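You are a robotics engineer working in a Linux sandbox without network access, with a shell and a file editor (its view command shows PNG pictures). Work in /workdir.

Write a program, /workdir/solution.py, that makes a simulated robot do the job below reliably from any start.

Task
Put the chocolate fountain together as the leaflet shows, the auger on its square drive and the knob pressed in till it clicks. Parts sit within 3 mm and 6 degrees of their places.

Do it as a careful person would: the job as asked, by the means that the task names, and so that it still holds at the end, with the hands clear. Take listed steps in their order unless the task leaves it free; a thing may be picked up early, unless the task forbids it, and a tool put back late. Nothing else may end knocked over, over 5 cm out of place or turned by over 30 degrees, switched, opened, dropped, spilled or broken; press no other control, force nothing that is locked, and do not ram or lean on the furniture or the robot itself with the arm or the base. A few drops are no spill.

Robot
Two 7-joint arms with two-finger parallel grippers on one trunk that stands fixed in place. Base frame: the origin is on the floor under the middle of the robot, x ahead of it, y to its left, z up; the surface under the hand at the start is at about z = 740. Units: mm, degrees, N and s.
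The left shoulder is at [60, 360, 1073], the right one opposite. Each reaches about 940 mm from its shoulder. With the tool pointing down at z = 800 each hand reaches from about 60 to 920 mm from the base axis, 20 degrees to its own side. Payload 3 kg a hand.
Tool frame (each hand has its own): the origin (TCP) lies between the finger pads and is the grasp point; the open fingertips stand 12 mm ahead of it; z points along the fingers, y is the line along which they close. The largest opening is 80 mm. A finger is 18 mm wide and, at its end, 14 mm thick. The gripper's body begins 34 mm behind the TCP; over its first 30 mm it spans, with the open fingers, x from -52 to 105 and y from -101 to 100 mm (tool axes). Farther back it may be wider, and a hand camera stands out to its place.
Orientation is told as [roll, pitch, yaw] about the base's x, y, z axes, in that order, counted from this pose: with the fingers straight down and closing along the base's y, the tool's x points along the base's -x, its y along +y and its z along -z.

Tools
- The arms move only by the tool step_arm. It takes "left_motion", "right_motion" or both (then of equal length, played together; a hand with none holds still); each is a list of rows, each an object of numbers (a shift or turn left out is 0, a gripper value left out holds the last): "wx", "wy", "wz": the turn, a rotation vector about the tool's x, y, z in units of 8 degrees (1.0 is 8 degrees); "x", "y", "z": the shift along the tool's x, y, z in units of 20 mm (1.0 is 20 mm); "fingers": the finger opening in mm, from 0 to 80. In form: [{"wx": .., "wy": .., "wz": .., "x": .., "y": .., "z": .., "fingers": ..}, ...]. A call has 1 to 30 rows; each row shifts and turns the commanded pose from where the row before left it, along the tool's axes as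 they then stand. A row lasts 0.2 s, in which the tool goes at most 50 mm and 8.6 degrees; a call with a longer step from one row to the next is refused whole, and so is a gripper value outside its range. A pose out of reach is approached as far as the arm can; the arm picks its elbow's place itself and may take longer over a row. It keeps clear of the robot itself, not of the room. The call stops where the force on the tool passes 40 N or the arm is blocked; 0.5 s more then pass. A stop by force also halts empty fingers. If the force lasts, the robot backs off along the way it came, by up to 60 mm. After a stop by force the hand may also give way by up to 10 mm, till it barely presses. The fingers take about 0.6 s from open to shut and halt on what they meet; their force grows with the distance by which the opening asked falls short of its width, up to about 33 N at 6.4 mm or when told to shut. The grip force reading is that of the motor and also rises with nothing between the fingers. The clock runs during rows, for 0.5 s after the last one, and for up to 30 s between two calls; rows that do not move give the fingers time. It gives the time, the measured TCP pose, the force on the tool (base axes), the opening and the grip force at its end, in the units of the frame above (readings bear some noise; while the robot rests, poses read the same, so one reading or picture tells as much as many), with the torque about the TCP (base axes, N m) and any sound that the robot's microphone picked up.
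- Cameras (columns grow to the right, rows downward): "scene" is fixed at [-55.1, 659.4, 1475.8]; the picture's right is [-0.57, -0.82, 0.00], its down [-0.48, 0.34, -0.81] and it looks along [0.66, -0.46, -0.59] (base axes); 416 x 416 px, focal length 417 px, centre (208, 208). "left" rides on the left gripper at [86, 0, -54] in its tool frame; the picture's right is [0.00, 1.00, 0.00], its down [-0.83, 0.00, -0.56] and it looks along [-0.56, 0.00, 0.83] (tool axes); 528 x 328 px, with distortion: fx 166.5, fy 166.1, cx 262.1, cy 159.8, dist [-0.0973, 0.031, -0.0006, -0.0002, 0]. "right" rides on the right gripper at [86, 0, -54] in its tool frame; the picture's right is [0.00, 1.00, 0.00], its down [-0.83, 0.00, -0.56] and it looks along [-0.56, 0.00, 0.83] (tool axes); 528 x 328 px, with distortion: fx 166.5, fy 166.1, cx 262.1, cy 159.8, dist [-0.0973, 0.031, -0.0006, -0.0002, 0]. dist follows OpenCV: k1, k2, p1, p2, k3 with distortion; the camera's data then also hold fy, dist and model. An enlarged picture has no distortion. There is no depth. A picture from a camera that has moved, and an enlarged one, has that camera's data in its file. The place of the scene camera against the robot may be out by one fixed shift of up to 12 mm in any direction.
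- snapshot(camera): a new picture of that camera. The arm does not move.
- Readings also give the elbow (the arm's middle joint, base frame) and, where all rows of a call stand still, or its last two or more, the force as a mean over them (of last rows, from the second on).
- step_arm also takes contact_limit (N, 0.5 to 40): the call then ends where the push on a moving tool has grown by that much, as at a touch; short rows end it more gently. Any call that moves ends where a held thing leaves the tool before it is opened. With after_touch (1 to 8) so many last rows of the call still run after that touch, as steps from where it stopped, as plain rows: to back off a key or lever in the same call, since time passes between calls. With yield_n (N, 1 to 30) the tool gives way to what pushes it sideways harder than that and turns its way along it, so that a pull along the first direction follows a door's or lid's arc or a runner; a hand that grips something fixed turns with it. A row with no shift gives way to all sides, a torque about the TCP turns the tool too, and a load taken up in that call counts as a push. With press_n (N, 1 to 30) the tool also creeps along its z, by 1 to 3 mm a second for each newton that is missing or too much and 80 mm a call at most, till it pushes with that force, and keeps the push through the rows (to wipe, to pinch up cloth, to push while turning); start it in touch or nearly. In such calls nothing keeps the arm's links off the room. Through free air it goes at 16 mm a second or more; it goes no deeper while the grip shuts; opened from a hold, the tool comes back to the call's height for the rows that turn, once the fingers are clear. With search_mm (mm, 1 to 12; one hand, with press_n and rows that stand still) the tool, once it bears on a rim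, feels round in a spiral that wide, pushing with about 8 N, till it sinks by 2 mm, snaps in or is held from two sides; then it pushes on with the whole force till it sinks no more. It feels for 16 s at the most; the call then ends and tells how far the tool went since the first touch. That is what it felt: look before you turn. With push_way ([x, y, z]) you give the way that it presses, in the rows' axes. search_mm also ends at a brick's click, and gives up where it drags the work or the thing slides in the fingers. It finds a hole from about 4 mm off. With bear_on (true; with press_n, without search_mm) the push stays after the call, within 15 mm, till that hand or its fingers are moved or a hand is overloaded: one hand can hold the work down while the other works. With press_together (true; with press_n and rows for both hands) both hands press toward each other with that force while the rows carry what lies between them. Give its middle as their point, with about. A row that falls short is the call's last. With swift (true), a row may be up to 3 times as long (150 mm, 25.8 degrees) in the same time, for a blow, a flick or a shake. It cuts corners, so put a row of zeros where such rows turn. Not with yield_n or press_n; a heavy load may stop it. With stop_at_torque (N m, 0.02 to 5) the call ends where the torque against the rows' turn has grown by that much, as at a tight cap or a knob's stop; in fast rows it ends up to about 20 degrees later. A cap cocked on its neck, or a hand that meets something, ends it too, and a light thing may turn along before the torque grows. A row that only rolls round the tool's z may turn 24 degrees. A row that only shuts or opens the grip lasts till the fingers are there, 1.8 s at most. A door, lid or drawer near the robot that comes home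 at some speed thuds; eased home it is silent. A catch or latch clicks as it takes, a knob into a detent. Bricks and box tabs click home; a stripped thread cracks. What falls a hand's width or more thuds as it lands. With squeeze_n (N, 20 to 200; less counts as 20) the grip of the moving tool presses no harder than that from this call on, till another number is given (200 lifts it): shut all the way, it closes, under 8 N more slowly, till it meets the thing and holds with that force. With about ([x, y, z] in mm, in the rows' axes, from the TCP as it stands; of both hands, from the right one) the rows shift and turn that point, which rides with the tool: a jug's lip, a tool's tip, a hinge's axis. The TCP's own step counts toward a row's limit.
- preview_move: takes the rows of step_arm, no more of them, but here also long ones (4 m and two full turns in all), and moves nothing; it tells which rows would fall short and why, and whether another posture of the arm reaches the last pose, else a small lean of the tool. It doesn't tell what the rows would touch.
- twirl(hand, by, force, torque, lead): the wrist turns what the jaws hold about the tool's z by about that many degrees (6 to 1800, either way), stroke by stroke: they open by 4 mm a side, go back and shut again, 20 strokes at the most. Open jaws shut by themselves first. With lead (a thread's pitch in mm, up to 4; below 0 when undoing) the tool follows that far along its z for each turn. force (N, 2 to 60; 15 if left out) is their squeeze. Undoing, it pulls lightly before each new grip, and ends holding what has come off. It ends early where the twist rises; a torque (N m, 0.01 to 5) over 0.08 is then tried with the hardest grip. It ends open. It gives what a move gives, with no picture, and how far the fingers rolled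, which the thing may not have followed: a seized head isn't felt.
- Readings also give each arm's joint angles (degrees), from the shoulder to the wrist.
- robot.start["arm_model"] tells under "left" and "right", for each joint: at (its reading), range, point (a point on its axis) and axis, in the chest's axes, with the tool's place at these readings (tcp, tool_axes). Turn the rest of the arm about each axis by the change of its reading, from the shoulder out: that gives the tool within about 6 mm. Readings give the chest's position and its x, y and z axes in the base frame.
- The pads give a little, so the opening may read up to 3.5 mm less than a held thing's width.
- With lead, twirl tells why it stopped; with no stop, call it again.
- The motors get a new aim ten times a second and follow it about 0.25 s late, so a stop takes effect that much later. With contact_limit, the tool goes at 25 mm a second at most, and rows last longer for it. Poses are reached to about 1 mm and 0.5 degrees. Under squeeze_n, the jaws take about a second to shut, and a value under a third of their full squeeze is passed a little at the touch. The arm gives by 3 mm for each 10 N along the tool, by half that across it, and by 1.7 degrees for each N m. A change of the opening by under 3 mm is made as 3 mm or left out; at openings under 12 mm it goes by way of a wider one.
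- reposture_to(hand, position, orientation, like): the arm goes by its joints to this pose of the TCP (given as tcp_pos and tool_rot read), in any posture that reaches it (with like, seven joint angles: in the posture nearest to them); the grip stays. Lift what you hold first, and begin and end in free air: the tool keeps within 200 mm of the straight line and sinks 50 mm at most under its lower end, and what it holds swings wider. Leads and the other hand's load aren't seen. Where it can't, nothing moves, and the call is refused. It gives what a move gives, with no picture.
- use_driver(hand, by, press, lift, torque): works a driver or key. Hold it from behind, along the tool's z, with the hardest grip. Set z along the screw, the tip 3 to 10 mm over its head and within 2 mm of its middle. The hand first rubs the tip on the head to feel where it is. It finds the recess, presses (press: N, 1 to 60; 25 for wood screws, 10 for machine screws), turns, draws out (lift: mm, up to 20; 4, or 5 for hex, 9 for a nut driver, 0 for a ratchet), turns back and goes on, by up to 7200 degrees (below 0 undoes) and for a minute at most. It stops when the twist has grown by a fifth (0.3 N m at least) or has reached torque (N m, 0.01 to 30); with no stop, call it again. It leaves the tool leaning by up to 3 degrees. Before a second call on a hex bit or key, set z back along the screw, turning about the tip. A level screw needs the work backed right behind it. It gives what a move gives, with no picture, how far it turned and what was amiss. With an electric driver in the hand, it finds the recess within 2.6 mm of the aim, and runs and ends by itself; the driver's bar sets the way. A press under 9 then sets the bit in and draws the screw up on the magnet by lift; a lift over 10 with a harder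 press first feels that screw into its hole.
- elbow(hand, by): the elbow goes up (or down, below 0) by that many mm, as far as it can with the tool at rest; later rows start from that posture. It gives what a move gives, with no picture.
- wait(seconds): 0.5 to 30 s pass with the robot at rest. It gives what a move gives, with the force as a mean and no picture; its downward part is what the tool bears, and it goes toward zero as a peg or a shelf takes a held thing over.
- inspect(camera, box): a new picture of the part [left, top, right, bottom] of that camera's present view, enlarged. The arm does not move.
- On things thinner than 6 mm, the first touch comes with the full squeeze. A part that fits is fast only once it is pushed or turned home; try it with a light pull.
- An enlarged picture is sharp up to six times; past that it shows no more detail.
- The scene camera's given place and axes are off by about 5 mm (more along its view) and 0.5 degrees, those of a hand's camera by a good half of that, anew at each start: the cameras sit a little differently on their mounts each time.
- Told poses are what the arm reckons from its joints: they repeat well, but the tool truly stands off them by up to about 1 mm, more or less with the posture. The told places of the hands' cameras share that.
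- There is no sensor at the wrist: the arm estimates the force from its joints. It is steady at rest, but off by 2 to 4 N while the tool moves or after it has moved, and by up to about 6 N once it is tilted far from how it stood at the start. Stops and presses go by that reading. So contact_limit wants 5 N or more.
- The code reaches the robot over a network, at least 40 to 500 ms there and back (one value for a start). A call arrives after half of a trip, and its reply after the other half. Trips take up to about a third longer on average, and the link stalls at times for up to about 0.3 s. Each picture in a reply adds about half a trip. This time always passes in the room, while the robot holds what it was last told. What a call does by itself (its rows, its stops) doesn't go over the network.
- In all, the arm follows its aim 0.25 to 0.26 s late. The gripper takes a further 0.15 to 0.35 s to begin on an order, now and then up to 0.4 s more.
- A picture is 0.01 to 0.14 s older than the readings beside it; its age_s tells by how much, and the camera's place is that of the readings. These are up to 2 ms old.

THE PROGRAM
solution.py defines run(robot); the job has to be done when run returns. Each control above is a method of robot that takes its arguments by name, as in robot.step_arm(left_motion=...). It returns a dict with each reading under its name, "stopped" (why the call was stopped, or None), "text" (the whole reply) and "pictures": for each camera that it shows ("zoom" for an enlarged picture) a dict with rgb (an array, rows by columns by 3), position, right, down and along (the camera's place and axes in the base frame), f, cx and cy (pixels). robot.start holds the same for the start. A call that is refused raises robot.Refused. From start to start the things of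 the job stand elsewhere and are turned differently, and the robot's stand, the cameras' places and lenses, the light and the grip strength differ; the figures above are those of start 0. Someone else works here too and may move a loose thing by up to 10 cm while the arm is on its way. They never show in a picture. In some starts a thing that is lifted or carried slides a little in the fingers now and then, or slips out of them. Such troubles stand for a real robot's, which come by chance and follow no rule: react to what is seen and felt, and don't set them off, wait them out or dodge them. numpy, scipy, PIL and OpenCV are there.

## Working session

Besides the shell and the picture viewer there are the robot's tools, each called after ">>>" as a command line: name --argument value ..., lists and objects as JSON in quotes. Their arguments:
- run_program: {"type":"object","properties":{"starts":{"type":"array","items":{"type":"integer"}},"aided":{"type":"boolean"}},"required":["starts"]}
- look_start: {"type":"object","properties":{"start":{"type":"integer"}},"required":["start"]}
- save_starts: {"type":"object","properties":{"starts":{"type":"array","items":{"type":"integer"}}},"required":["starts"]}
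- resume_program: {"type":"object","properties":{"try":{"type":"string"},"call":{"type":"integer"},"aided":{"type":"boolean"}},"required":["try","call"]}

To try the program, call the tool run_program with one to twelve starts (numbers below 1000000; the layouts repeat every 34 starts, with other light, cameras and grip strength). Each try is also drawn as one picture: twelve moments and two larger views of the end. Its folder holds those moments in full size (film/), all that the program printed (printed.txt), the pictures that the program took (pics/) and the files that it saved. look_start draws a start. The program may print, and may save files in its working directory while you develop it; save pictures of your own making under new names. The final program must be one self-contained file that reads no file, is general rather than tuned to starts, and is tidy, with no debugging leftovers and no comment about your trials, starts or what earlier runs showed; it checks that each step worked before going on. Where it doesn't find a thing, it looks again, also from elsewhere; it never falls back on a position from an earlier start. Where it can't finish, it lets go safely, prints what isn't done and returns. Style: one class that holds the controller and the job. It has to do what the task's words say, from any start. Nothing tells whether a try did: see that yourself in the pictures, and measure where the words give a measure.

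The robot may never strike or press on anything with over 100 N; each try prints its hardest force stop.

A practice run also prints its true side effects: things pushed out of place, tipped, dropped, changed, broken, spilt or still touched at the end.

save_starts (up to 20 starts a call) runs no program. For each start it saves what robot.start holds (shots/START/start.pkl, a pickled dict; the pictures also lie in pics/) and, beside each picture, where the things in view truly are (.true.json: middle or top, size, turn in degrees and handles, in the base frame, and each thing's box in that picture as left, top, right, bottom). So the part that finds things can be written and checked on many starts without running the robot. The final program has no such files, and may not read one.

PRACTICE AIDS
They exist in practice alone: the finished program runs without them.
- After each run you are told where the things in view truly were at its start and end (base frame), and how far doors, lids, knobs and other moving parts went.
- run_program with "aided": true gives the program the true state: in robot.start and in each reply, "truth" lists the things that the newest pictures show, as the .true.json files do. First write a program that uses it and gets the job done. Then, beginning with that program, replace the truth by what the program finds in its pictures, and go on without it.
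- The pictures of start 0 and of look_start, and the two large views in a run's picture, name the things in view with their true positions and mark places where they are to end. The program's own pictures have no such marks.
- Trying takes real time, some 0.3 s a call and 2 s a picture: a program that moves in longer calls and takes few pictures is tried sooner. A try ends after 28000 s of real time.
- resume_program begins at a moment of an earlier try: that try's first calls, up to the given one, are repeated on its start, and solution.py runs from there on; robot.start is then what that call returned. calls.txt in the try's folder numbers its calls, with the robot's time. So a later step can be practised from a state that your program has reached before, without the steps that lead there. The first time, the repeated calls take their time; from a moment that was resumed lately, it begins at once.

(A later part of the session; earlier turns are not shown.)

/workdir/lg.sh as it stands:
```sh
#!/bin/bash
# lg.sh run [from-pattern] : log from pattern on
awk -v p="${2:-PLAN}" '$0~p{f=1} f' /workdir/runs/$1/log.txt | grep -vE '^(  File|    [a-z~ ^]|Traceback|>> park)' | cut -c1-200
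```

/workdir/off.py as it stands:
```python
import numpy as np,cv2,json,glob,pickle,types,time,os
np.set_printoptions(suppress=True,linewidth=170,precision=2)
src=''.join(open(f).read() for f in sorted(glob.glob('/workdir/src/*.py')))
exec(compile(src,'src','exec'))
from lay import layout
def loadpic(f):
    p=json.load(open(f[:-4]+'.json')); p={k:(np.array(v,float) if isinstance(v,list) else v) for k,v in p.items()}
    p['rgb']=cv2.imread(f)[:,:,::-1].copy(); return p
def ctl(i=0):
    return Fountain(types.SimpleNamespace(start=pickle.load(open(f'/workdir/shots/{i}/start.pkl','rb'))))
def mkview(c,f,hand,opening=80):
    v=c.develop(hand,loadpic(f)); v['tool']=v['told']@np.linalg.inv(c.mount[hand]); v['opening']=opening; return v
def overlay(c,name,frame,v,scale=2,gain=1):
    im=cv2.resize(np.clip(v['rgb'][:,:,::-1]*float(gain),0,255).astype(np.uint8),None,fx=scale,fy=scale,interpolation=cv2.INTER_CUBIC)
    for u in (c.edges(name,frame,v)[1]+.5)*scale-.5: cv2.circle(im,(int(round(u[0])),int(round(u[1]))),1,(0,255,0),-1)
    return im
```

>>> run_program --starts '[120,121,122,123,124,125,136,137,138,139,140,141]' --aided true

```text
start 120: the program ran to its end; ended at 468 s after 296 calls; force stops 0; side effects: none; picture: runs/041_start120/film.png
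truly, at the start (base frame, mm): fountain base middle [626.0, 1.0, 778.0], turned -82.0 degrees; fountain basin middle [578.0, 277.0, 757.0], turned 35.0 degrees; auger middle [778.0, 108.0, 837.0], turned -91.0 degrees; fountain column middle [741.0, -160.0, 824.0], turned -171.0 degrees; large fountain tier middle [534.0, -205.0, 756.0], turned 112.0 degrees; middle fountain tier middle [810.0, -376.0, 756.0], turned -136.0 degrees; small fountain tier middle [627.0, -387.0, 756.0], turned -180.0 degrees; fountain crown middle [793.0, 263.0, 753.0], turned -69.0 degrees; crown knob middle [793.0, 401.0, 751.0], turned 38.0 degrees; auger stand middle [778.0, 108.0, 761.0], turned -91.0 degrees; knob stand middle [765.0, 345.0, 750.0], turned -90.0 degrees; leaflet middle [945.0, 282.0, 873.0], turned -91.0 degrees
truly, at the end (base frame, mm): fountain base middle [626.0, 1.0, 778.0], turned -82.0 degrees; fountain basin middle [627.0, 0.0, 807.0], turned 24.0 degrees; auger middle [627.0, 1.0, 869.0], turned -82.0 degrees; fountain column middle [627.0, 0.0, 878.0], turned -160.0 degrees; large fountain tier middle [627.0, 0.0, 850.0], turned 130.0 degrees; middle fountain tier middle [627.0, -1.0, 888.0], turned -106.0 degrees; small fountain tier middle [627.0, 0.0, 924.0], turned 178.0 degrees; fountain crown middle [627.0, 0.0, 966.0], turned -54.0 degrees; crown knob middle [627.0, 0.0, 977.0], turned 145.0 degrees
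Trouble: the column slipped out of the fingers
The fountain is put together.
clock 468 calls 296 cpu 71 stack 9 click True

start 121: the program ran to its end; ended at 466 s after 267 calls; force stops 0; side effects: none; picture: runs/041_start121/film.png
truly, at the start (base frame, mm): fountain base middle [570.0, 34.0, 778.0], turned -174.0 degrees; fountain basin middle [487.0, 251.0, 757.0], turned -106.0 degrees; auger middle [774.0, 90.0, 837.0], turned -72.0 degrees; fountain column middle [781.0, -144.0, 824.0], turned 18.0 degrees; large fountain tier middle [507.0, -155.0, 756.0], turned 2.0 degrees; middle fountain tier middle [924.0, -285.0, 756.0], turned -17.0 degrees; small fountain tier middle [679.0, -361.0, 756.0], turned 68.0 degrees; fountain crown middle [668.0, 219.0, 753.0], turned -61.0 degrees; crown knob middle [651.0, 364.0, 751.0], turned -111.0 degrees; knob stand middle [765.0, 345.0, 750.0], turned -90.0 degrees; auger stand middle [774.0, 90.0, 761.0], turned -72.0 degrees
truly, at the end (base frame, mm): fountain base middle [570.0, 34.0, 778.0], turned -174.0 degrees; fountain basin middle [571.0, 35.0, 807.0], turned -121.0 degrees; auger middle [570.0, 35.0, 869.0], turned -85.0 degrees; fountain column middle [570.0, 36.0, 878.0], turned 48.0 degrees; large fountain tier middle [571.0, 36.0, 850.0], turned 32.0 degrees; middle fountain tier middle [571.0, 35.0, 888.0], turned 57.0 degrees; small fountain tier middle [570.0, 36.0, 924.0], turned 113.0 degrees; fountain crown middle [570.0, 36.0, 966.0], turned -76.0 degrees; crown knob middle [570.0, 36.0, 977.0], turned 91.0 degrees
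The fountain is put together.
clock 466 calls 267 cpu 49 stack 9 click True

start 122: the program ran to its end; ended at 455 s after 289 calls; force stops 0; side effects: none; picture: runs/041_start122/film.png
truly, at the start (base frame, mm): fountain base middle [603.0, -47.0, 778.0], turned 173.0 degrees; fountain basin middle [537.0, 196.0, 757.0], turned 31.0 degrees; auger middle [786.0, 94.0, 837.0], turned -65.0 degrees; fountain column middle [857.0, -370.0, 824.0], turned 20.0 degrees; large fountain tier middle [655.0, -254.0, 756.0], turned 169.0 degrees; middle fountain tier middle [885.0, -231.0, 756.0], turned 92.0 degrees; small fountain tier middle [659.0, -456.0, 756.0], turned 53.0 degrees; fountain crown middle [787.0, -107.0, 753.0], turned 129.0 degrees; crown knob middle [754.0, 239.0, 751.0], turned -10.0 degrees; auger stand middle [786.0, 94.0, 761.0], turned -65.0 degrees; knob stand middle [791.0, 275.0, 750.0], turned -122.0 degrees
truly, at the end (base frame, mm): fountain base middle [603.0, -47.0, 778.0], turned 173.0 degrees; fountain basin middle [603.0, -47.0, 807.0], turned 16.0 degrees; auger middle [603.0, -47.0, 869.0], turned -98.0 degrees; fountain column middle [602.0, -47.0, 878.0], turned 50.0 degrees; large fountain tier middle [603.0, -47.0, 850.0], turned -176.0 degrees; middle fountain tier middle [602.0, -47.0, 888.0], turned -179.0 degrees; small fountain tier middle [602.0, -47.0, 924.0], turned 98.0 degrees; fountain crown middle [602.0, -46.0, 966.0], turned 54.0 degrees; crown knob middle [602.0, -46.0, 977.0], turned 122.0 degrees
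The fountain is put together.
clock 455 calls 289 cpu 72 stack 9 click True

start 123: the program ran to its end; ended at 497 s after 290 calls; force stops 0; side effects: none; picture: runs/041_start123/film.png
truly, at the start (base frame, mm): fountain base middle [606.0, 65.0, 778.0], turned 14.0 degrees; fountain basin middle [610.0, 305.0, 757.0], turned -84.0 degrees; auger middle [783.0, 196.0, 837.0], turned -72.0 degrees; fountain column middle [865.0, -54.0, 824.0], turned 171.0 degrees; large fountain tier middle [579.0, -184.0, 756.0], turned 37.0 degrees; middle fountain tier middle [784.0, -222.0, 756.0], turned 88.0 degrees; small fountain tier middle [577.0, -417.0, 756.0], turned -2.0 degrees; fountain crown middle [797.0, 39.0, 753.0], turned 134.0 degrees; crown knob middle [764.0, 341.0, 751.0], turned 151.0 degrees; auger stand middle [783.0, 196.0, 761.0], turned -72.0 degrees; knob stand middle [765.0, 395.0, 750.0], turned -90.0 degrees
truly, at the end (base frame, mm): fountain base middle [606.0, 65.0, 778.0], turned 14.0 degrees; fountain basin middle [606.0, 65.0, 807.0], turned -114.0 degrees; auger middle [606.0, 65.0, 869.0], turned -75.0 degrees; fountain column middle [607.0, 64.0, 878.0], turned -144.0 degrees; large fountain tier middle [607.0, 64.0, 850.0], turned 52.0 degrees; middle fountain tier middle [606.0, 64.0, 888.0], turned 119.0 degrees; small fountain tier middle [607.0, 64.0, 924.0], turned 103.0 degrees; fountain crown middle [607.0, 65.0, 966.0], turned 180.0 degrees; crown knob middle [607.0, 65.0, 977.0], turned 123.0 degrees
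The fountain is put together.
clock 496 calls 290 cpu 66 stack 9 click True

start 124: the program ran to its end; ended at 494 s after 279 calls; force stops 0; side effects: none; picture: runs/041_start124/film.png
truly, at the start (base frame, mm): fountain base middle [636.0, -37.0, 778.0], turned 1.0 degrees; fountain basin middle [571.0, 294.0, 757.0], turned -8.0 degrees; auger middle [794.0, 72.0, 837.0], turned -102.0 degrees; fountain column middle [742.0, -176.0, 824.0], turned -44.0 degrees; large fountain tier middle [470.0, -241.0, 756.0], turned -158.0 degrees; middle fountain tier middle [924.0, -283.0, 756.0], turned -40.0 degrees; small fountain tier middle [564.0, -473.0, 756.0], turned 151.0 degrees; fountain crown middle [668.0, 127.0, 753.0], turned -101.0 degrees; crown knob middle [817.0, 367.0, 751.0], turned -168.0 degrees; knob stand middle [765.0, 295.0, 750.0], turned -90.0 degrees; auger stand middle [794.0, 72.0, 761.0], turned -102.0 degrees
truly, at the end (base frame, mm): fountain base middle [636.0, -37.0, 778.0], turned 1.0 degrees; fountain basin middle [635.0, -37.0, 807.0], turned -39.0 degrees; auger middle [635.0, -38.0, 869.0], turned -88.0 degrees; fountain column middle [635.0, -37.0, 878.0], turned -28.0 degrees; large fountain tier middle [635.0, -37.0, 850.0], turned -128.0 degrees; middle fountain tier middle [635.0, -36.0, 888.0], turned 50.0 degrees; small fountain tier middle [635.0, -37.0, 924.0], turned -164.0 degrees; fountain crown middle [635.0, -36.0, 966.0], turned -55.0 degrees; crown knob middle [635.0, -36.0, 977.0], turned 95.0 degrees
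The fountain is put together.
clock 494 calls 279 cpu 67 stack 9 click True

start 125: the program ran to its end; ended at 511 s after 311 calls; force stops 0; side effects: none; picture: runs/041_start125/film.png
truly, at the start (base frame, mm): fountain base middle [601.0, -90.0, 778.0], turned -8.0 degrees; fountain basin middle [540.0, 191.0, 757.0], turned 119.0 degrees; auger middle [720.0, 167.0, 837.0], turned -93.0 degrees; fountain column middle [798.0, -441.0, 824.0], turned -38.0 degrees; large fountain tier middle [562.0, -286.0, 756.0], turned 76.0 degrees; middle fountain tier middle [883.0, -216.0, 756.0], turned -156.0 degrees; small fountain tier middle [495.0, -453.0, 756.0], turned 27.0 degrees; fountain crown middle [821.0, 144.0, 753.0], turned -116.0 degrees; crown knob middle [763.0, 253.0, 751.0], turned -179.0 degrees; auger stand middle [720.0, 167.0, 761.0], turned -93.0 degrees
truly, at the end (base frame, mm): fountain base middle [601.0, -90.0, 778.0], turned -8.0 degrees; fountain basin middle [601.0, -91.0, 807.0], turned 105.0 degrees; auger middle [601.0, -90.0, 869.0], turned -98.0 degrees; fountain column middle [602.0, -90.0, 878.0], turned -8.0 degrees; large fountain tier middle [603.0, -90.0, 850.0], turned 76.0 degrees; middle fountain tier middle [602.0, -91.0, 888.0], turned -66.0 degrees; small fountain tier middle [602.0, -91.0, 924.0], turned 58.0 degrees; fountain crown middle [603.0, -90.0, 966.0], turned 180.0 degrees; crown knob middle [603.0, -90.0, 977.0], turned 58.0 degrees
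Trouble: the basin slipped out of the fingers
MOVED small tier call 207
Trouble: the small tier isn't where it was
The fountain is put together.
clock 511 calls 311 cpu 72 stack 9 click True

start 136: the program ran to its end; ended at 551 s after 349 calls; force stops 0; side effects: none; picture: runs/041_start136/film.png
truly, at the start (base frame, mm): fountain base middle [611.0, 76.0, 778.0], turned -92.0 degrees; fountain basin middle [594.0, 355.0, 757.0], turned 166.0 degrees; auger middle [789.0, 203.0, 837.0], turned -83.0 degrees; fountain column middle [779.0, -116.0, 824.0], turned -67.0 degrees; large fountain tier middle [477.0, -110.0, 756.0], turned 92.0 degrees; middle fountain tier middle [765.0, -271.0, 756.0], turned -149.0 degrees; small fountain tier middle [562.0, -349.0, 756.0], turned 20.0 degrees; fountain crown middle [791.0, -1.0, 753.0], turned 52.0 degrees; crown knob middle [748.0, 486.0, 751.0], turned -163.0 degrees; knob stand middle [765.0, 395.0, 750.0], turned -90.0 degrees; auger stand middle [789.0, 203.0, 761.0], turned -83.0 degrees; leaflet middle [947.0, 359.0, 873.0], turned -90.0 degrees
truly, at the end (base frame, mm): fountain base middle [611.0, 76.0, 778.0], turned -92.0 degrees; fountain basin middle [611.0, 75.0, 807.0], turned 136.0 degrees; fountain column middle [610.0, 76.0, 878.0], turned -67.0 degrees; large fountain tier middle [610.0, 76.0, 850.0], turned 107.0 degrees; middle fountain tier middle [610.0, 76.0, 888.0], turned -119.0 degrees; small fountain tier middle [611.0, 75.0, 924.0], turned -11.0 degrees; fountain crown middle [610.0, 76.0, 966.0], turned 135.0 degrees; crown knob middle [610.0, 76.0, 977.0], turned 54.0 degrees
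Trouble: the middle tier isn't where it was
Trouble: the crown doesn't go down to its seat
Trouble: the crown doesn't go down to its seat
Trouble: the crown doesn't go down to its seat
Trouble: the crown isn't where it was
The fountain is put together.
clock 551 calls 349 cpu 97 stack 9 click True

start 137: the program ran to its end; ended at 504 s after 297 calls; force stops 0; side effects: none; picture: runs/041_start137/film.png
truly, at the start (base frame, mm): fountain base middle [651.0, -120.0, 778.0], turned -92.0 degrees; fountain basin middle [467.0, 127.0, 757.0], turned -21.0 degrees; auger middle [750.0, 35.0, 837.0], turned -77.0 degrees; fountain column middle [803.0, -180.0, 824.0], turned -80.0 degrees; large fountain tier middle [455.0, -237.0, 756.0], turned 63.0 degrees; middle fountain tier middle [925.0, -291.0, 756.0], turned -123.0 degrees; small fountain tier middle [682.0, -442.0, 756.0], turned 105.0 degrees; fountain crown middle [655.0, 163.0, 753.0], turned -15.0 degrees; crown knob middle [782.0, 340.0, 751.0], turned -126.0 degrees; knob stand middle [727.0, 299.0, 750.0], turned -103.0 degrees; auger stand middle [750.0, 35.0, 761.0], turned -77.0 degrees; leaflet middle [949.0, 183.0, 873.0], turned -89.0 degrees
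truly, at the end (base frame, mm): fountain base middle [651.0, -120.0, 778.0], turned -92.0 degrees; fountain basin middle [652.0, -120.0, 807.0], turned -51.0 degrees; fountain column middle [651.0, -120.0, 878.0], turned -80.0 degrees; large fountain tier middle [651.0, -120.0, 850.0], turned 148.0 degrees; middle fountain tier middle [651.0, -120.0, 888.0], turned -63.0 degrees; small fountain tier middle [652.0, -121.0, 924.0], turned 135.0 degrees; fountain crown middle [651.0, -119.0, 966.0], turned -45.0 degrees; crown knob middle [651.0, -119.0, 977.0], turned 78.0 degrees
MOVED knob call 238
MOVED knob call 239
Trouble: the knob isn't where it was
The fountain is put together.
clock 503 calls 297 cpu 80 stack 9 click True

start 138: the program ran to its end; ended at 473 s after 284 calls; force stops 0; side effects: none; picture: runs/041_start138/film.png
truly, at the start (base frame, mm): fountain base middle [534.0, 6.0, 778.0], turned 90.0 degrees; fountain basin middle [602.0, 213.0, 757.0], turned -80.0 degrees; auger middle [761.0, 180.0, 837.0], turned -93.0 degrees; fountain column middle [872.0, -72.0, 824.0], turned -10.0 degrees; large fountain tier middle [615.0, -175.0, 756.0], turned -95.0 degrees; middle fountain tier middle [843.0, -219.0, 756.0], turned 122.0 degrees; small fountain tier middle [682.0, -334.0, 756.0], turned -154.0 degrees; fountain crown middle [678.0, 369.0, 753.0], turned 86.0 degrees; crown knob middle [785.0, 268.0, 751.0], turned -74.0 degrees; auger stand middle [761.0, 180.0, 761.0], turned -93.0 degrees; knob stand middle [765.0, 345.0, 750.0], turned -90.0 degrees
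truly, at the end (base frame, mm): fountain base middle [534.0, 6.0, 778.0], turned 90.0 degrees; fountain basin middle [534.0, 5.0, 807.0], turned -95.0 degrees; auger middle [534.0, 6.0, 869.0], turned -90.0 degrees; fountain column middle [534.0, 4.0, 878.0], turned 50.0 degrees; large fountain tier middle [533.0, 4.0, 850.0], turned -48.0 degrees; middle fountain tier middle [534.0, 5.0, 888.0], turned 167.0 degrees; small fountain tier middle [534.0, 4.0, 924.0], turned -109.0 degrees; fountain crown middle [535.0, 5.0, 966.0], turned 55.0 degrees; crown knob middle [535.0, 5.0, 977.0], turned 59.0 degrees
The fountain is put together.
clock 473 calls 284 cpu 71 stack 9 click True

start 139: the program ran to its end; ended at 307 s after 203 calls; force stops 0; side effects: none; picture: runs/041_start139/film.png
truly, at the start (base frame, mm): fountain base middle [672.0, -72.0, 778.0], turned -86.0 degrees; fountain basin middle [542.0, 156.0, 757.0], turned 169.0 degrees; auger middle [785.0, 87.0, 837.0], turned -74.0 degrees; fountain column middle [825.0, -138.0, 824.0], turned -170.0 degrees; large fountain tier middle [546.0, -251.0, 756.0], turned 170.0 degrees; middle fountain tier middle [815.0, -292.0, 756.0], turned -27.0 degrees; small fountain tier middle [599.0, -422.0, 756.0], turned 131.0 degrees; fountain crown middle [761.0, 186.0, 753.0], turned -80.0 degrees; crown knob middle [690.0, 106.0, 751.0], turned 0.0 degrees
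truly, at the end (base frame, mm): fountain base middle [672.0, -72.0, 778.0], turned -86.0 degrees; fountain basin middle [672.0, -71.0, 807.0], turned 154.0 degrees; auger middle [672.0, -72.0, 869.0], turned -87.0 degrees; fountain column middle [672.0, -71.0, 878.0], turned -156.0 degrees; large fountain tier middle [671.0, -71.0, 880.0], turned -145.0 degrees; middle fountain tier middle [815.0, -292.0, 756.0], turned -27.0 degrees; small fountain tier middle [599.0, -422.0, 756.0], turned 131.0 degrees; fountain crown middle [761.0, 186.0, 753.0], turned -80.0 degrees; crown knob middle [690.0, 106.0, 751.0], turned 0.0 degrees
Trouble: the auger slipped out of the fingers
Trouble: no free way for the left arm
Trouble: no free way for the left arm
Trouble: no free way for the left arm
Trouble: no free way for the left arm
Trouble: no free way for the left arm
Trouble: no free way for the left arm
Trouble: no free way for the left arm
Trouble: no free way for the left arm
Trouble: no free way for the left arm
Trouble: no free way for the left arm
Not done: large tier, middle tier, small tier, crown, knob not in place.
clock 307 calls 203 cpu 52 stack 5 click False

start 140: the program ran to its end; ended at 564 s after 321 calls; force stops 0; side effects: none; picture: runs/041_start140/film.png
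truly, at the start (base frame, mm): fountain base middle [549.0, 24.0, 778.0], turned -95.0 degrees; fountain basin middle [579.0, 285.0, 757.0], turned 74.0 degrees; auger middle [763.0, 132.0, 837.0], turned -67.0 degrees; fountain column middle [833.0, -310.0, 824.0], turned 161.0 degrees; large fountain tier middle [677.0, -177.0, 756.0], turned -146.0 degrees; middle fountain tier middle [886.0, -177.0, 756.0], turned 32.0 degrees; small fountain tier middle [718.0, -462.0, 756.0], turned 105.0 degrees; fountain crown middle [782.0, -35.0, 753.0], turned -92.0 degrees; crown knob middle [770.0, 393.0, 751.0], turned -102.0 degrees; auger stand middle [763.0, 132.0, 761.0], turned -67.0 degrees; knob stand middle [765.0, 295.0, 750.0], turned -90.0 degrees; leaflet middle [954.0, 220.0, 873.0], turned -90.0 degrees
truly, at the end (base frame, mm): fountain base middle [596.0, 3.0, 778.0], turned -94.0 degrees; fountain basin middle [596.0, 3.0, 807.0], turned 59.0 degrees; auger middle [596.0, 3.0, 869.0], turned -94.0 degrees; fountain column middle [595.0, 2.0, 878.0], turned -168.0 degrees; large fountain tier middle [596.0, 2.0, 850.0], turned -101.0 degrees; middle fountain tier middle [595.0, 2.0, 888.0], turned 107.0 degrees; small fountain tier middle [595.0, 2.0, 924.0], turned 151.0 degrees; fountain crown middle [596.0, 2.0, 966.0], turned -37.0 degrees; crown knob middle [596.0, 2.0, 977.0], turned 124.0 degrees
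MOVED base call 34
Trouble: the right camera's views of the base disagree
The fountain is put together.
clock 564 calls 321 cpu 72 stack 9 click True

start 141: the program ran to its end; ended at 559 s after 313 calls; force stops 0; side effects: none; picture: runs/041_start141/film.png
truly, at the start (base frame, mm): fountain base middle [557.0, -4.0, 778.0], turned 95.0 degrees; fountain basin middle [498.0, 243.0, 757.0], turned -177.0 degrees; auger middle [701.0, 182.0, 837.0], turned -90.0 degrees; fountain column middle [724.0, 18.0, 824.0], turned -159.0 degrees; large fountain tier middle [599.0, -216.0, 756.0], turned -127.0 degrees; middle fountain tier middle [796.0, -231.0, 756.0], turned 162.0 degrees; small fountain tier middle [695.0, -436.0, 756.0], turned -79.0 degrees; fountain crown middle [830.0, -74.0, 753.0], turned -123.0 degrees; crown knob middle [773.0, 423.0, 751.0], turned 105.0 degrees; auger stand middle [701.0, 182.0, 761.0], turned -90.0 degrees; knob stand middle [765.0, 345.0, 750.0], turned -90.0 degrees; leaflet middle [954.0, 270.0, 873.0], turned -90.0 degrees
truly, at the end (base frame, mm): fountain base middle [465.0, 33.0, 778.0], turned 98.0 degrees; fountain basin middle [465.0, 33.0, 807.0], turned 168.0 degrees; auger middle [464.0, 33.0, 869.0], turned -84.0 degrees; fountain column middle [465.0, 33.0, 878.0], turned -173.0 degrees; large fountain tier middle [465.0, 32.0, 850.0], turned -100.0 degrees; middle fountain tier middle [464.0, 32.0, 888.0], turned -168.0 degrees; small fountain tier middle [465.0, 33.0, 924.0], turned -34.0 degrees; fountain crown middle [465.0, 33.0, 966.0], turned -62.0 degrees; crown knob middle [465.0, 33.0, 977.0], turned 57.0 degrees
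MOVED base call 33
MOVED base call 34
MOVED base call 35
Trouble: the right camera's views of the base disagree
The fountain is put together.
clock 559 calls 313 cpu 73 stack 9 click True
```

```bash
cd /workdir && ./lg.sh 041_start139 'PLAN large' | cut -c1-185 | head -60
```

```text
PLAN large tier left [ 544.9 -248.9  774.6    0.   -12.   -75. ] merit 47 gap 42 53
>> pick
   #156 t254 l n3 [ 545.3 -250.5  838.6] [  0.  -11.9 -75. ] F [ 1.2 -0.8  0.9] w 71.1 J [ 40  54  15  75 -10  41 -20] dE [28 23 -4]  
   #157 t255 l n4 [ 544.5 -248.5  805.1] [  0.  -11.9 -75. ] F [-0.5 -1.2  0.5] w 71.1 J [ 40  57  14  75 -10  39 -20] dE [28 24 -4]  
  #158 seek large tier l q0.84 [ 545.6 -250.3  740.3] lean 0.0 yaw -0.0 d [ 0.3 -0.2  0.3] truth d[-0.4  0.7  0.3] yaw 170.0 tilt 0 0.1s
   #159 t258 l n9 [ 545.8 -249.2  774.1] [  0.  -11.9 -75. ] F [-0.6 -1.   0.6] w 71.1 J [ 41  61  14  72 -11  37 -21] dE [27 23 -4] {'contact_limit': 8} 
   #160 t260 l n3 [ 545.9 -249.2  774.2] [  0.  -11.9 -75. ] F [-0.4 -1.2  0.6] w 52.1 J [ 41  61  14  72 -11  37 -21] dE [27 23 -4]  
   #161 t262 l n6 [ 545.4 -249.   814.1] [  0.  -11.9 -75. ] F [ 0.3 -0.6 -0.6] w 52.1 J [ 40  56  14  75 -10  40 -20] dE [28 24 -4]  
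>> put left
  #162 seek large tier l q0.91 [ 545.4 -249.9  780.3] lean 0.2 yaw -0.0 d [-0.2  0.   0.4] truth d[-0.5  1.   0.3] yaw 170.0 tilt 0 0.2s
   #163 t265 l n9 [ 591.9 -208.6 1042.2] [  0.1 -12.5 -30.1] F [-0.1  0.  -1. ] w 52.1 J [45 38  4 71 -7 60 21] dE [4 4 0]  
  #164 seek column l q0.81 [671.6 -69.6 793.8] lean 0.0 yaw 14.9 d [-1.4  2.   0.3] truth d[-0.4  1.4 -0.2] yaw -156.0 tilt 0 0.4s
   #165 t268 l n7 [ 670.8  -69.1 1017. ] [  0.  -11.9 -29.8] F [ 0.7 -0.4 -1. ] w 52.1 J [33 32  3 84 -3 52  7] dE [3 4 0]  
  #166 seek large tier l q0.75 [671.3 -69.3 983.4] lean 0.2 yaw 45.2 d [-0.2  0.4  0.1] truth d[-0.7  0.7  0.4] yaw -145.0 tilt 0 0.4s
   #167 t270 l n3 [ 671.   -69.  1001.6] [  0.  -11.9 -29.8] F [-0.4 -0.8 -0.5] w 52.1 J [33 33  3 85 -3 50  7] dE [3 5 0]  
   #168 t275 l n25 [671.7 -69.5 930.6] [  0.  -11.9 -29.8] F [-0.4 -0.7 -1. ] w 52.1 J [33 38  3 88 -4 43  8] dE [4 5 0] {'contact_limit': 7} 
LOW large tier slide 64 height 63.2 True
   #169 t277 l n3 [671.8 -69.5 930.7] [  0.  -11.9 -30.3] F [-0.9 -0.8 -0.3] w 64.0 J [33 38  3 88 -4 42  7] dE [4 5 0]  
   #170 t278 l n4 [671.5 -69.4 975.7] [  0.  -11.9 -30.3] F [ 0.3 -0.1 -0.6] w 64.0 J [33 34  3 86 -4 47  7] dE [4 6 0]  
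   #171 t280 l n3 [671.5 -69.4 975.7] [  0.  -11.9 -30.3] F [ 0.3 -0.2 -0.6] w 80.0 J [33 34  3 86 -4 47  7] dE [4 6 0]  
>> check left large tier
  #172 seek large tier l q0.07 [676.6 -72.9 831.5] lean 1.6 yaw 45.2 d [ 4.9 -3.3 -2.3] truth d[  5.2  -2.2 -32.5] yaw -145.0 tilt 11 0.3s
  #173 seek large tier l q0.76 [667.8 -71.4 864.5] lean 10.7 yaw 45.9 d [-3.8 -1.8  0.7] truth d[-0.5  0.7  0.3] yaw -145.0 tilt 11 0.5s
   #174 t282 l n3 [ 671.3  -69.5 1019.6] [  0.  -11.9 -30.3] F [-0.5 -1.3  0.1] w 80.0 J [33 32  3 84 -4 52  7] dE [ 4  5 -1]  
!! check no free way for the left arm
>> fit large tier
>> check left large tier
  #175 seek large tier l q0.22 [674.6 -71.8 835.8] lean 0.6 yaw 45.2 d [ 2.9 -2.1  2. ] truth d[  3.7  -0.9 -28.2] yaw -145.0 tilt 11 0.3s
  #176 seek large tier l q0.75 [668.1 -71.3 864. ] lean 10.3 yaw 45.8 d [-3.6 -1.6  0.2] truth d[-0.3  0.8 -0.3] yaw -145.0 tilt 11 0.5s
   #177 t284 l n2 [ 671.4  -70.  1020.8] [  0.  -11.9 -30.3] F [-0.6 -1.2  0.4] w 80.0 J [33 32  3 84 -4 52  7] dE [4 5 0]  
!! check no free way for the left arm
>> fit large tier
>> check left large tier
  #178 seek large tier l q0.27 [674.1 -71.1 837.1] lean 1.7 yaw 45.2 d [ 2.5 -1.5  3.3] truth d[  2.9  -0.5 -26.9] yaw -145.0 tilt 11 0.2s
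  #179 seek large tier l q0.75 [667.7 -71.3 864. ] lean 10.3 yaw 45.8 d [-4.  -1.6  0.2] truth d[-0.6  0.7 -0.2] yaw -145.0 tilt 11 0.5s
   #180 t287 l n2 [ 671.4  -69.9 1020.7] [  0.  -11.9 -30.3] F [-0.7 -1.3  0.4] w 80.0 J [33 32  3 84 -4 52  7] dE [4 5 0]  
!! check no free way for the left arm
>> fit large tier
>> check left large tier
  #181 seek large tier l q0.21 [674.6 -71.5 833.7] lean 0.5 yaw 45.2 d [ 3.  -1.9 -0.1] truth d[  3.6  -0.7 -30.3] yaw -145.0 tilt 11 0.2s
  #182 seek large tier l q0.77 [667.6 -71.2 864.1] lean 10.3 yaw 45.8 d [-4.  -1.6  0.3] truth d[-0.7  0.8 -0.1] yaw -145.0 tilt 11 0.4s
   #183 t289 l n2 [ 671.4  -69.9 1020.7] [  0.  -11.9 -30.3] F [-0.6 -1.2  0.5] w 80.0 J [33 32  3 84 -4 52  7] dE [4 5 0]  
!! check no free way for the left arm
>> fit large tier
>> check left large tier
  #184 seek large tier l q0.29 [675.  -70.  837.9] lean 1.5 yaw 45.1 d [ 3.3 -0.4  4.1] truth d[  3.8   0.6 -26.1] yaw -145.0 tilt 11 0.2s
  #185 seek large tier l q0.73 [667.6 -71.3 864.1] lean 10.4 yaw 45.9 d [-4.  -1.7  0.3] truth d[-0.7  0.8 -0.2] yaw -145.0 tilt 11 0.4s
   #186 t291 l n2 [ 671.4  -69.9 1020.7] [  0.  -11.9 -30.3] F [-0.7 -1.2  0.5] w 80.0 J [33 32  3 84 -4 52  7] dE [4 5 0]  
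!! check no free way for the left arm
>> fit large tier
>> check left large tier
  #187 seek large tier l q0.30 [675.2 -70.  837.7] lean 1.6 yaw 45.2 d [ 3.5 -0.3  3.8] truth d[  3.8   0.8 -26.4] yaw -145.0 tilt 11 0.2s
  #188 seek large tier l q0.73 [667.6 -71.3 864. ] lean 10.5 yaw 45.8 d [-4.  -1.6  0.2] truth d[-0.6  0.7 -0.3] yaw -145.0 tilt 11 0.4s
   #189 t293 l n2 [ 671.4  -69.9 1020.7] [  0.  -11.9 -30.3] F [-0.7 -1.2  0.5] w 80.0 J [33 32  3 84 -4 52  7] dE [4 5 0]  
!! check no free way for the left arm
>> fit large tier
>> check left large tier
  #190 seek large tier l q0.27 [674.2 -71.3 835.7] lean 1.2 yaw 45.2 d [ 2.6 -1.6  1.9] truth d[  3.4  -0.5 -28.3] yaw -145.0 tilt 11 0.3s
  #191 seek large tier l q0.74 [667.4 -71.4 864.7] lean 10.9 yaw 45.9 d [-4.3 -1.7  0.9] truth d[-0.9  0.8  0.4] yaw -145.0 tilt 11 0.5s
   #192 t295 l n2 [ 671.4  -70.  1020.7] [  0.  -11.9 -30.3] F [-0.7 -1.2  0.5] w 80.0 J [33 32  3 84 -4 52  7] dE [4 5 1]  
```

```bash
cd /workdir && ./lg.sh 041_start136 'PLAN crown' | sed -E 's/ J \[[^]]*\] dE \[[^]]*\]//' | cut -c1-175 | head -75
```

```text
PLAN crown right [790.7  -4.1 769.    0.  -33.   75. ] merit 27 gap 12 56
>> pick
   #218 t330 r n3 [791.4  -3.9 834.1] [  0.  -33.1  75. ] F [-0.4  1.4 -0.5] w 74.0  
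   #219 t332 r n4 [790.6  -3.8 798.9] [  0.  -33.1  75. ] F [-1.1  1.6  0.4] w 74.0  
  #220 seek crown r q0.90 [791.7  -1.2 740.4] lean 0.0 yaw 0.0 d [ 0.1 -0.2  0.4] truth d[ 0.7 -0.2  0.9] yaw 52.0 tilt 0 0.1s
   #221 t334 r n9 [791.1  -4.6 768.6] [  0.  -33.1  75. ] F [-0.4  2.1 -0.4] w 74.0 {'contact_limit': 8} 
   #222 t336 r n3 [791.1  -4.6 768.7] [ -0.1 -33.1  75. ] F [-0.3  2.2 -0.5] w 55.0  
   #223 t338 r n6 [790.9  -4.7 809.3] [ -0.1 -33.1  75. ] F [-0.4  0.5 -1.1] w 55.0  
>> put right
  #224 seek crown r q0.60 [792.5  -0.4 780.3] lean 0.3 yaw 0.0 d [ 0.7  1.  -0.3] truth d[ 0.5  0.6 -0.2] yaw 52.0 tilt 0 0.4s
   #225 t341 r n8 [ 790.    -4.5 1012.5] [  0.  -33.1  75. ] F [-0.7  0.6 -0.3] w 55.0  
   #226 t343 r n8 [ 611.2   71.3 1013.4] [  0.1 -32.5  89.7] F [ 0.3  1.7 -0.1] w 55.0  
  #227 seek column r q0.82 [611.3  75.  794.6] lean 0.0 yaw -0.1 d [ 0.2 -0.9  0.2] truth d[ 1.3 -1.   0.6] yaw -67.0 tilt 0 0.4s
  #228 seek crown r q0.87 [611.5  68.  977.4] lean 19.2 yaw 14.0 d [-0.1 -7.6 -7. ] truth d[ 0.5 -2.6 -7.9] yaw 67.0 tilt 1 0.6s
   #229 t346 r n4 [ 611.2   66.6 1003.1] [ -0.5 -52.   89.5] F [-0.9  2.8 -0.5] w 55.0  
   #230 t347 r n2 [ 610.5   66.3 1004.1] [ -0.5 -51.9  89.6] F [-0.5  2.7 -0.9] w 55.0  
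   #231 t349 r n9 [610.5  66.3 982.3] [ -0.5 -51.9  89.6] F [-1.3  1.4  0.9] w 54.8 {'contact_limit': 7} 
LOW crown slide 0 height -6.0 False
   #232 t350 r n3 [ 610.8   66.5 1002.4] [ -0.5 -51.9  89.6] F [-0.8  1.6 -1.4] w 54.8  
   #233 t351 r n3 [ 610.7   66.6 1024.5] [ -0.5 -51.9  89.6] F [-1.3  2.1 -1.1] w 54.8  
!! put the crown doesn't go down to its seat
>> fit crown
>> put right
  #234 seek crown r q0.57 [611.5  79.2 997.9] lean 9.0 yaw 13.5 d [0.1 3.8 8.5] truth d[0.3 3.1 0.2] yaw 67.0 tilt 10 0.6s
   #235 t355 r n7 [ 615.    67.8 1038. ] [  0.7 -42.9 120.1] F [0.2 3.2 0.1] w 54.8  
   #236 t356 r n0 [ 615.5   68.1 1038.2] [  0.7 -42.9 120.1] ELBOW 
  #237 seek column r q0.85 [611.7  75.  794.4] lean 0.0 yaw -0.1 d [ 0.3 -0.  -0.2] truth d[ 1.7 -1.   0.4] yaw -67.0 tilt 0 0.4s
   #238 t358 r n2 [ 616.    67.2 1012.4] [  0.7 -42.9 120.1] F [-1.5  2.2 -1.7] w 54.8  
  #239 seek crown r q0.57 [609.9  78.6 969.5] lean 1.3 yaw 44.7 d [ -2.1   4.1 -14.6] truth d[ -3.    7.3 -15. ] yaw 98.0 tilt 1 0.6s
   #240 t360 r n2 [ 617.7   65.2 1011.4] [  1.  -41.6 119.9] F [-0.6  2.   0.1] w 54.8  
   #241 t361 r n2 [ 617.    63.7 1011.7] [  0.9 -41.6 119.9] F [-0.5  1.6 -0.7] w 54.8  
   #242 t362 r n2 [ 617.4   65.1 1011.5] [  1.  -41.6 119.9] F [-0.2  1.5 -0.1] w 54.8  
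   #243 t362 r n2 [ 617.4   65.1 1011.6] [  0.9 -41.6 119.9] F [-0.1  1.5 -0.1] w 54.8  
   #244 t364 r n2 [ 617.9   64.4 1011.4] [  1.  -41.6 119.9] F [ 0.   1.6 -0.4] w 54.8  
   #245 t366 r n9 [617.5  64.1 990.1] [  1.  -41.6 119.9] F [-0.7  1.9  2. ] w 54.8 {'contact_limit': 7} 
LOW crown slide 0 height -6.2 False
   #246 t367 r n3 [ 617.4   64.2 1011.2] [  1.  -41.6 119.9] F [-0.2  3.1 -2.1] w 54.8  
   #247 t368 r n3 [ 617.3   64.1 1033.1] [  0.9 -41.6 119.9] F [ 0.   2.7 -0.5] w 54.8  
!! put the crown doesn't go down to its seat
>> fit crown
>> put right
  #248 seek crown r q0.21 [615.8  67.2 984.7] lean 8.9 yaw 44.6 d [ 4.2 -7.4 -5.2] truth d[ -0.3   1.  -21. ] yaw 99.0 tilt 0 0.6s
  #249 seek crown r q0.57 [607.8  81.1 989.6] lean 0.1 yaw 44.6 d [-3.8  6.5 -0.3] truth d[ -7.3  13.1 -14.9] yaw 98.0 tilt 0 1.5s
   #250 t373 r n6 [ 611.3   55.1 1028. ] [  1.4 -41.7  90. ] F [-1.   1.6 -1. ] w 54.8  
  #251 seek column r q0.78 [611.1  75.1 794.5] lean 0.0 yaw -0.1 d [-0.5  0.1  0.1] truth d[ 1.1 -0.9  0.5] yaw -67.0 tilt 0 0.4s
  #252 seek crown r q0.16 [610.6  78.3 971.5] lean 1.1 yaw 15.3 d [ -0.4   3.7 -13. ] truth d[ -0.2  18.5 -28. ] yaw 69.0 tilt 0 0.6s
  #253 seek crown r q0.61 [610.9  83.2 984.4] lean 0.3 yaw 15.1 d [-0.2  8.6 -0.1] truth d[ -0.   23.2 -15.1] yaw 69.0 tilt 0 1.4s
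   #254 t377 r n3 [ 611.7   48.  1012.1] [  1.  -41.3  90.3] F [-0.6  2.7 -0.4] w 54.8  
   #255 t378 r n2 [ 611.5   46.9 1012. ] [  1.  -41.3  90.3] F [-0.7  2.2 -0.8] w 54.8  
   #256 t381 r n9 [611.2  47.  990.4] [  1.  -41.3  90.3] F [-0.2  1.8 -0.4] w 54.8 {'contact_limit': 7} 
LOW crown slide 0 height -6.6 False
   #257 t382 r n3 [ 611.1   47.2 1012.3] [  1.  -41.3  90.3] F [-1.3  2.3 -1.4] w 54.8  
   #258 t383 r n3 [ 611.    47.4 1034.4] [  1.  -41.3  90.3] F [-1.5  0.9 -1.5] w 54.8  
!! put the crown doesn't go down to its seat
>> fit crown
>> set_down right
   #259 t388 r n9 [ 526.1 -147.1 1032.7] [  0.9 -42.1 104.7] F [-0.3  2.3 -1.4] w 54.0  
   #260 t390 r n8 [ 528.4 -146.8  833.9] [  0.9 -41.6 105.5] F [-0.6  2.1 -0.8] w 54.0  
   #261 t391 r n3 [ 527.4 -147.4  808.8] [  1.1 -41.6 105. ] F [-0.5  2.1  0.8] w 54.0  
   #262 t394 r n13 [ 526.7 -146.2  776.7] [  1.1 -41.6 105. ] F [ 0.   1.5 -0.2] w 54.0 {'contact_limit': 6} 
   #263 t396 r n3 [ 526.7 -146.2  776.7] [  1.1 -41.6 105. ] F [0.1 1.5 0.2] w 67.0  
   #264 t397 r n4 [ 526.6 -146.5  821.4] [  1.  -41.6 105. ] F [-0.3  2.8 -0.7] w 67.0  
   #265 t399 r n3 [ 526.6 -146.5  821.3] [  1.1 -41.6 105. ] F [-0.3  2.8 -0.9] w 80.0  
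   #266 t405 r n12 [ 432.7 -308.9  995.1] [  1.  -20.9  52. ] F [-0.8  1.7 -1. ] w 80.0  
   #267 t408 r n12 [ 340.  -470.  1079.5] [ 0.4 -0.1 -0.1] F [-0.6  1.5 -0.9] w 80.0  
   #268 t411 l n14 [442.4 -39.6 875.3] [  0.    0.2 -44.9] F [-1.2  1.  -0.2] w 80.0  
   #269 t413 l n4 [ 519.3 -119.4  831.2] [  0.2  -0.1 -45.3] F [-0.1  0.8  0.2] w 80.0  
  #270 seek crown l q0.17 [ 515.9 -127.   743.9] lean 0.0 yaw 29.9 d [-3.4 -7.9  3.9] truth d[-8.1 13.   4.4] yaw 88.0 tilt 0 0.2s
!! fit the crown isn't where it was
>> fit crown
   #271 t415 l n9 [ 519.7 -118.  1020.4] [  0.2  -0.2 -45.3] F [ 0.4 -0.7  0.3] w 80.0  
  #273 seek crown l q0.93 [ 523.1 -140.4  739.6] lean 0.0 yaw 0.0 d [ 1.1 -0.4 -0.4] truth d[-0.9 -0.4  0.1] yaw 88.0 tilt 0 0.2s
>> survey
   #274 t420 l n6 [ 523.7 -141.1  831.2] [ -0.3   0.  -74.8] F [-0.5  0.4 -0.9] w 80.0  
   #275 t421 l n0 [ 522.7 -141.1  831.1] [ -0.3   0.  -74.8] ELBOW 
```

```bash
cd /workdir && python3 ov.py runs/041_start136 3 0.8 224 228 234 239 249 253 >/dev/null; cat t_refit.py; cat ov.py; cat t_sunk.py | head -40
```

```text
# refit logged measurements of given names with the present source; print error to truth
from ov import *
import sys
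def entries(pattern,names):
    for d in sorted(glob.glob(pattern)):
        if not os.path.exists(d+'/log.pkl'): continue
        for e in logviews(d)['log']:
            if e['name'] in names and e['truth'] and e['file']: yield d,e
def refit(c,e):
    v=restore(c,e); F,q=c.seek(e['name'],v,e['frames'],e['reach'],e['freedom'],**e['k']); return v,F,q
if __name__=='__main__':
    c=ctl(0)
    E=[(d,e) for d,e in entries('runs/016*',['large tier','middle tier','small tier']) if np.linalg.norm(middle_of(e['name'],e['frames'][len(e['frames'])//2])-e['truth']['centre'])<14]
    res={}
    for var in ('old','walls','walls+foot','walls+foot+rim','walls+rim'):
        for n,(b,r) in {'large tier':(23,68),'middle tier':(20,56),'small tier':(17,44)}.items():
            s=tier_shape(b,r); col=b+3.5; s['rings']=[(b,32,DARK_IN),(col,32,ANY)]; s['walls']=[]
            if 'walls' in var: s['walls']=[(col,19,32,ANY)]
            if 'foot' in var: s['rings'].append((col,19,ANY))
            if 'rim' in var: s['rings'].append((r,0.5,ANY))
            SHAPES[n]=s
        for d,e in E:
            v,F,q=refit(c,e); err=middle_of(e['name'],F)-e['truth']['centre']
            res.setdefault((d[-6:],e['n'],e['name'][:3],'H' if e['held'] else ('C' if F[2,3]>800 else 'T'),round(Rotation.from_matrix((v['tool']@DOWN)[:3,:3]).as_euler('xyz',degrees=True)[1])),[]).append(f"q{q:.2f} {np.hypot(*err[:2]):4.1f} {err[2]:4.1f} l{lean(F):3.1f}")
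    for k,v in res.items(): print(*k,'|',' | '.join(v))
# usage: ov.py rundir cols scale n1 n2 ... (call numbers) | name=xxx
from off import *
import sys
def logviews(d):
    L=pickle.load(open(d+'/log.pkl','rb')); files=sorted(glob.glob(d+'/pics/*.json'))
    J=[(f,json.load(open(f))) for f in files if 'true' not in f]
    for e in L['log']:
        v=e['view']
        e['file']=next((f[:-5]+'.png' for f,j in J if abs(j['f']-v['f'])<1e-6 and np.allclose(j['position'],v['position']) and np.allclose(j['along'],v['along']) and abs(j['cx']-v['cx'])<1e-6),None)
    return L
def restore(c,e):
    v=c.develop(e['view']['hand'],loadpic(e['file'])); v.update({k:x for k,x in e['view'].items() if k!='noise'}); c.place=dict(e['place']); c.held=e['held']; c.lost=set(); c.stack=['base'] if e['name']!='base' else []; return v
if __name__=='__main__':
    d=sys.argv[1]; cols=int(sys.argv[2]); sc=float(sys.argv[3]); sel=sys.argv[4:]
    c=ctl(0); ims=[]
    for e in logviews(d)['log']:
        if str(e['n']) in sel or e['name'] in sel:
            v=restore(c,e); o=overlay(c,e['name'],e['F'],v,sc,max(1,90/v['rgb'].mean()))[::-1,::-1].copy()
            cv2.putText(o,f"#{e['n']} {e['name']} q{e['q']:.2f}",(3,14),0,.5,(0,255,255)); ims.append(cv2.resize(o,(int(528*sc),int(328*sc))))
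    while len(ims)%cols: ims.append(ims[0]*0)
    cv2.imwrite('/tmp/m.png',np.vstack([np.hstack(ims[i:i+cols]) for i in range(0,len(ims),cols)]))
from t_refit import *
c=ctl(0); res={}
for d,e in entries('runs/02[23]*',list(STEPS)):
    if 'axes' not in e['k']: continue
    n=e['name']; v=restore(c,e)
    fr=[shifted(f,-s*UP) for f in e['frames'] for s in (12,0)]
    F,q=c.seek(n,v,fr,6,e['freedom'],**e['k'])
    a=np.linalg.norm(middle_of(n,e['F'])-e['truth']['centre']); b=np.linalg.norm(middle_of(n,F)-e['truth']['centre'])
    res.setdefault(n,[]).append((a,b))
    if b>3 or a>3: print(d[5:],e['n'],n,f"old q{e['q']:.2f} {a:.1f} new q{q:.2f} {b:.1f}")
for n,r in res.items(): print(n,len(r),np.median(r,0))
```

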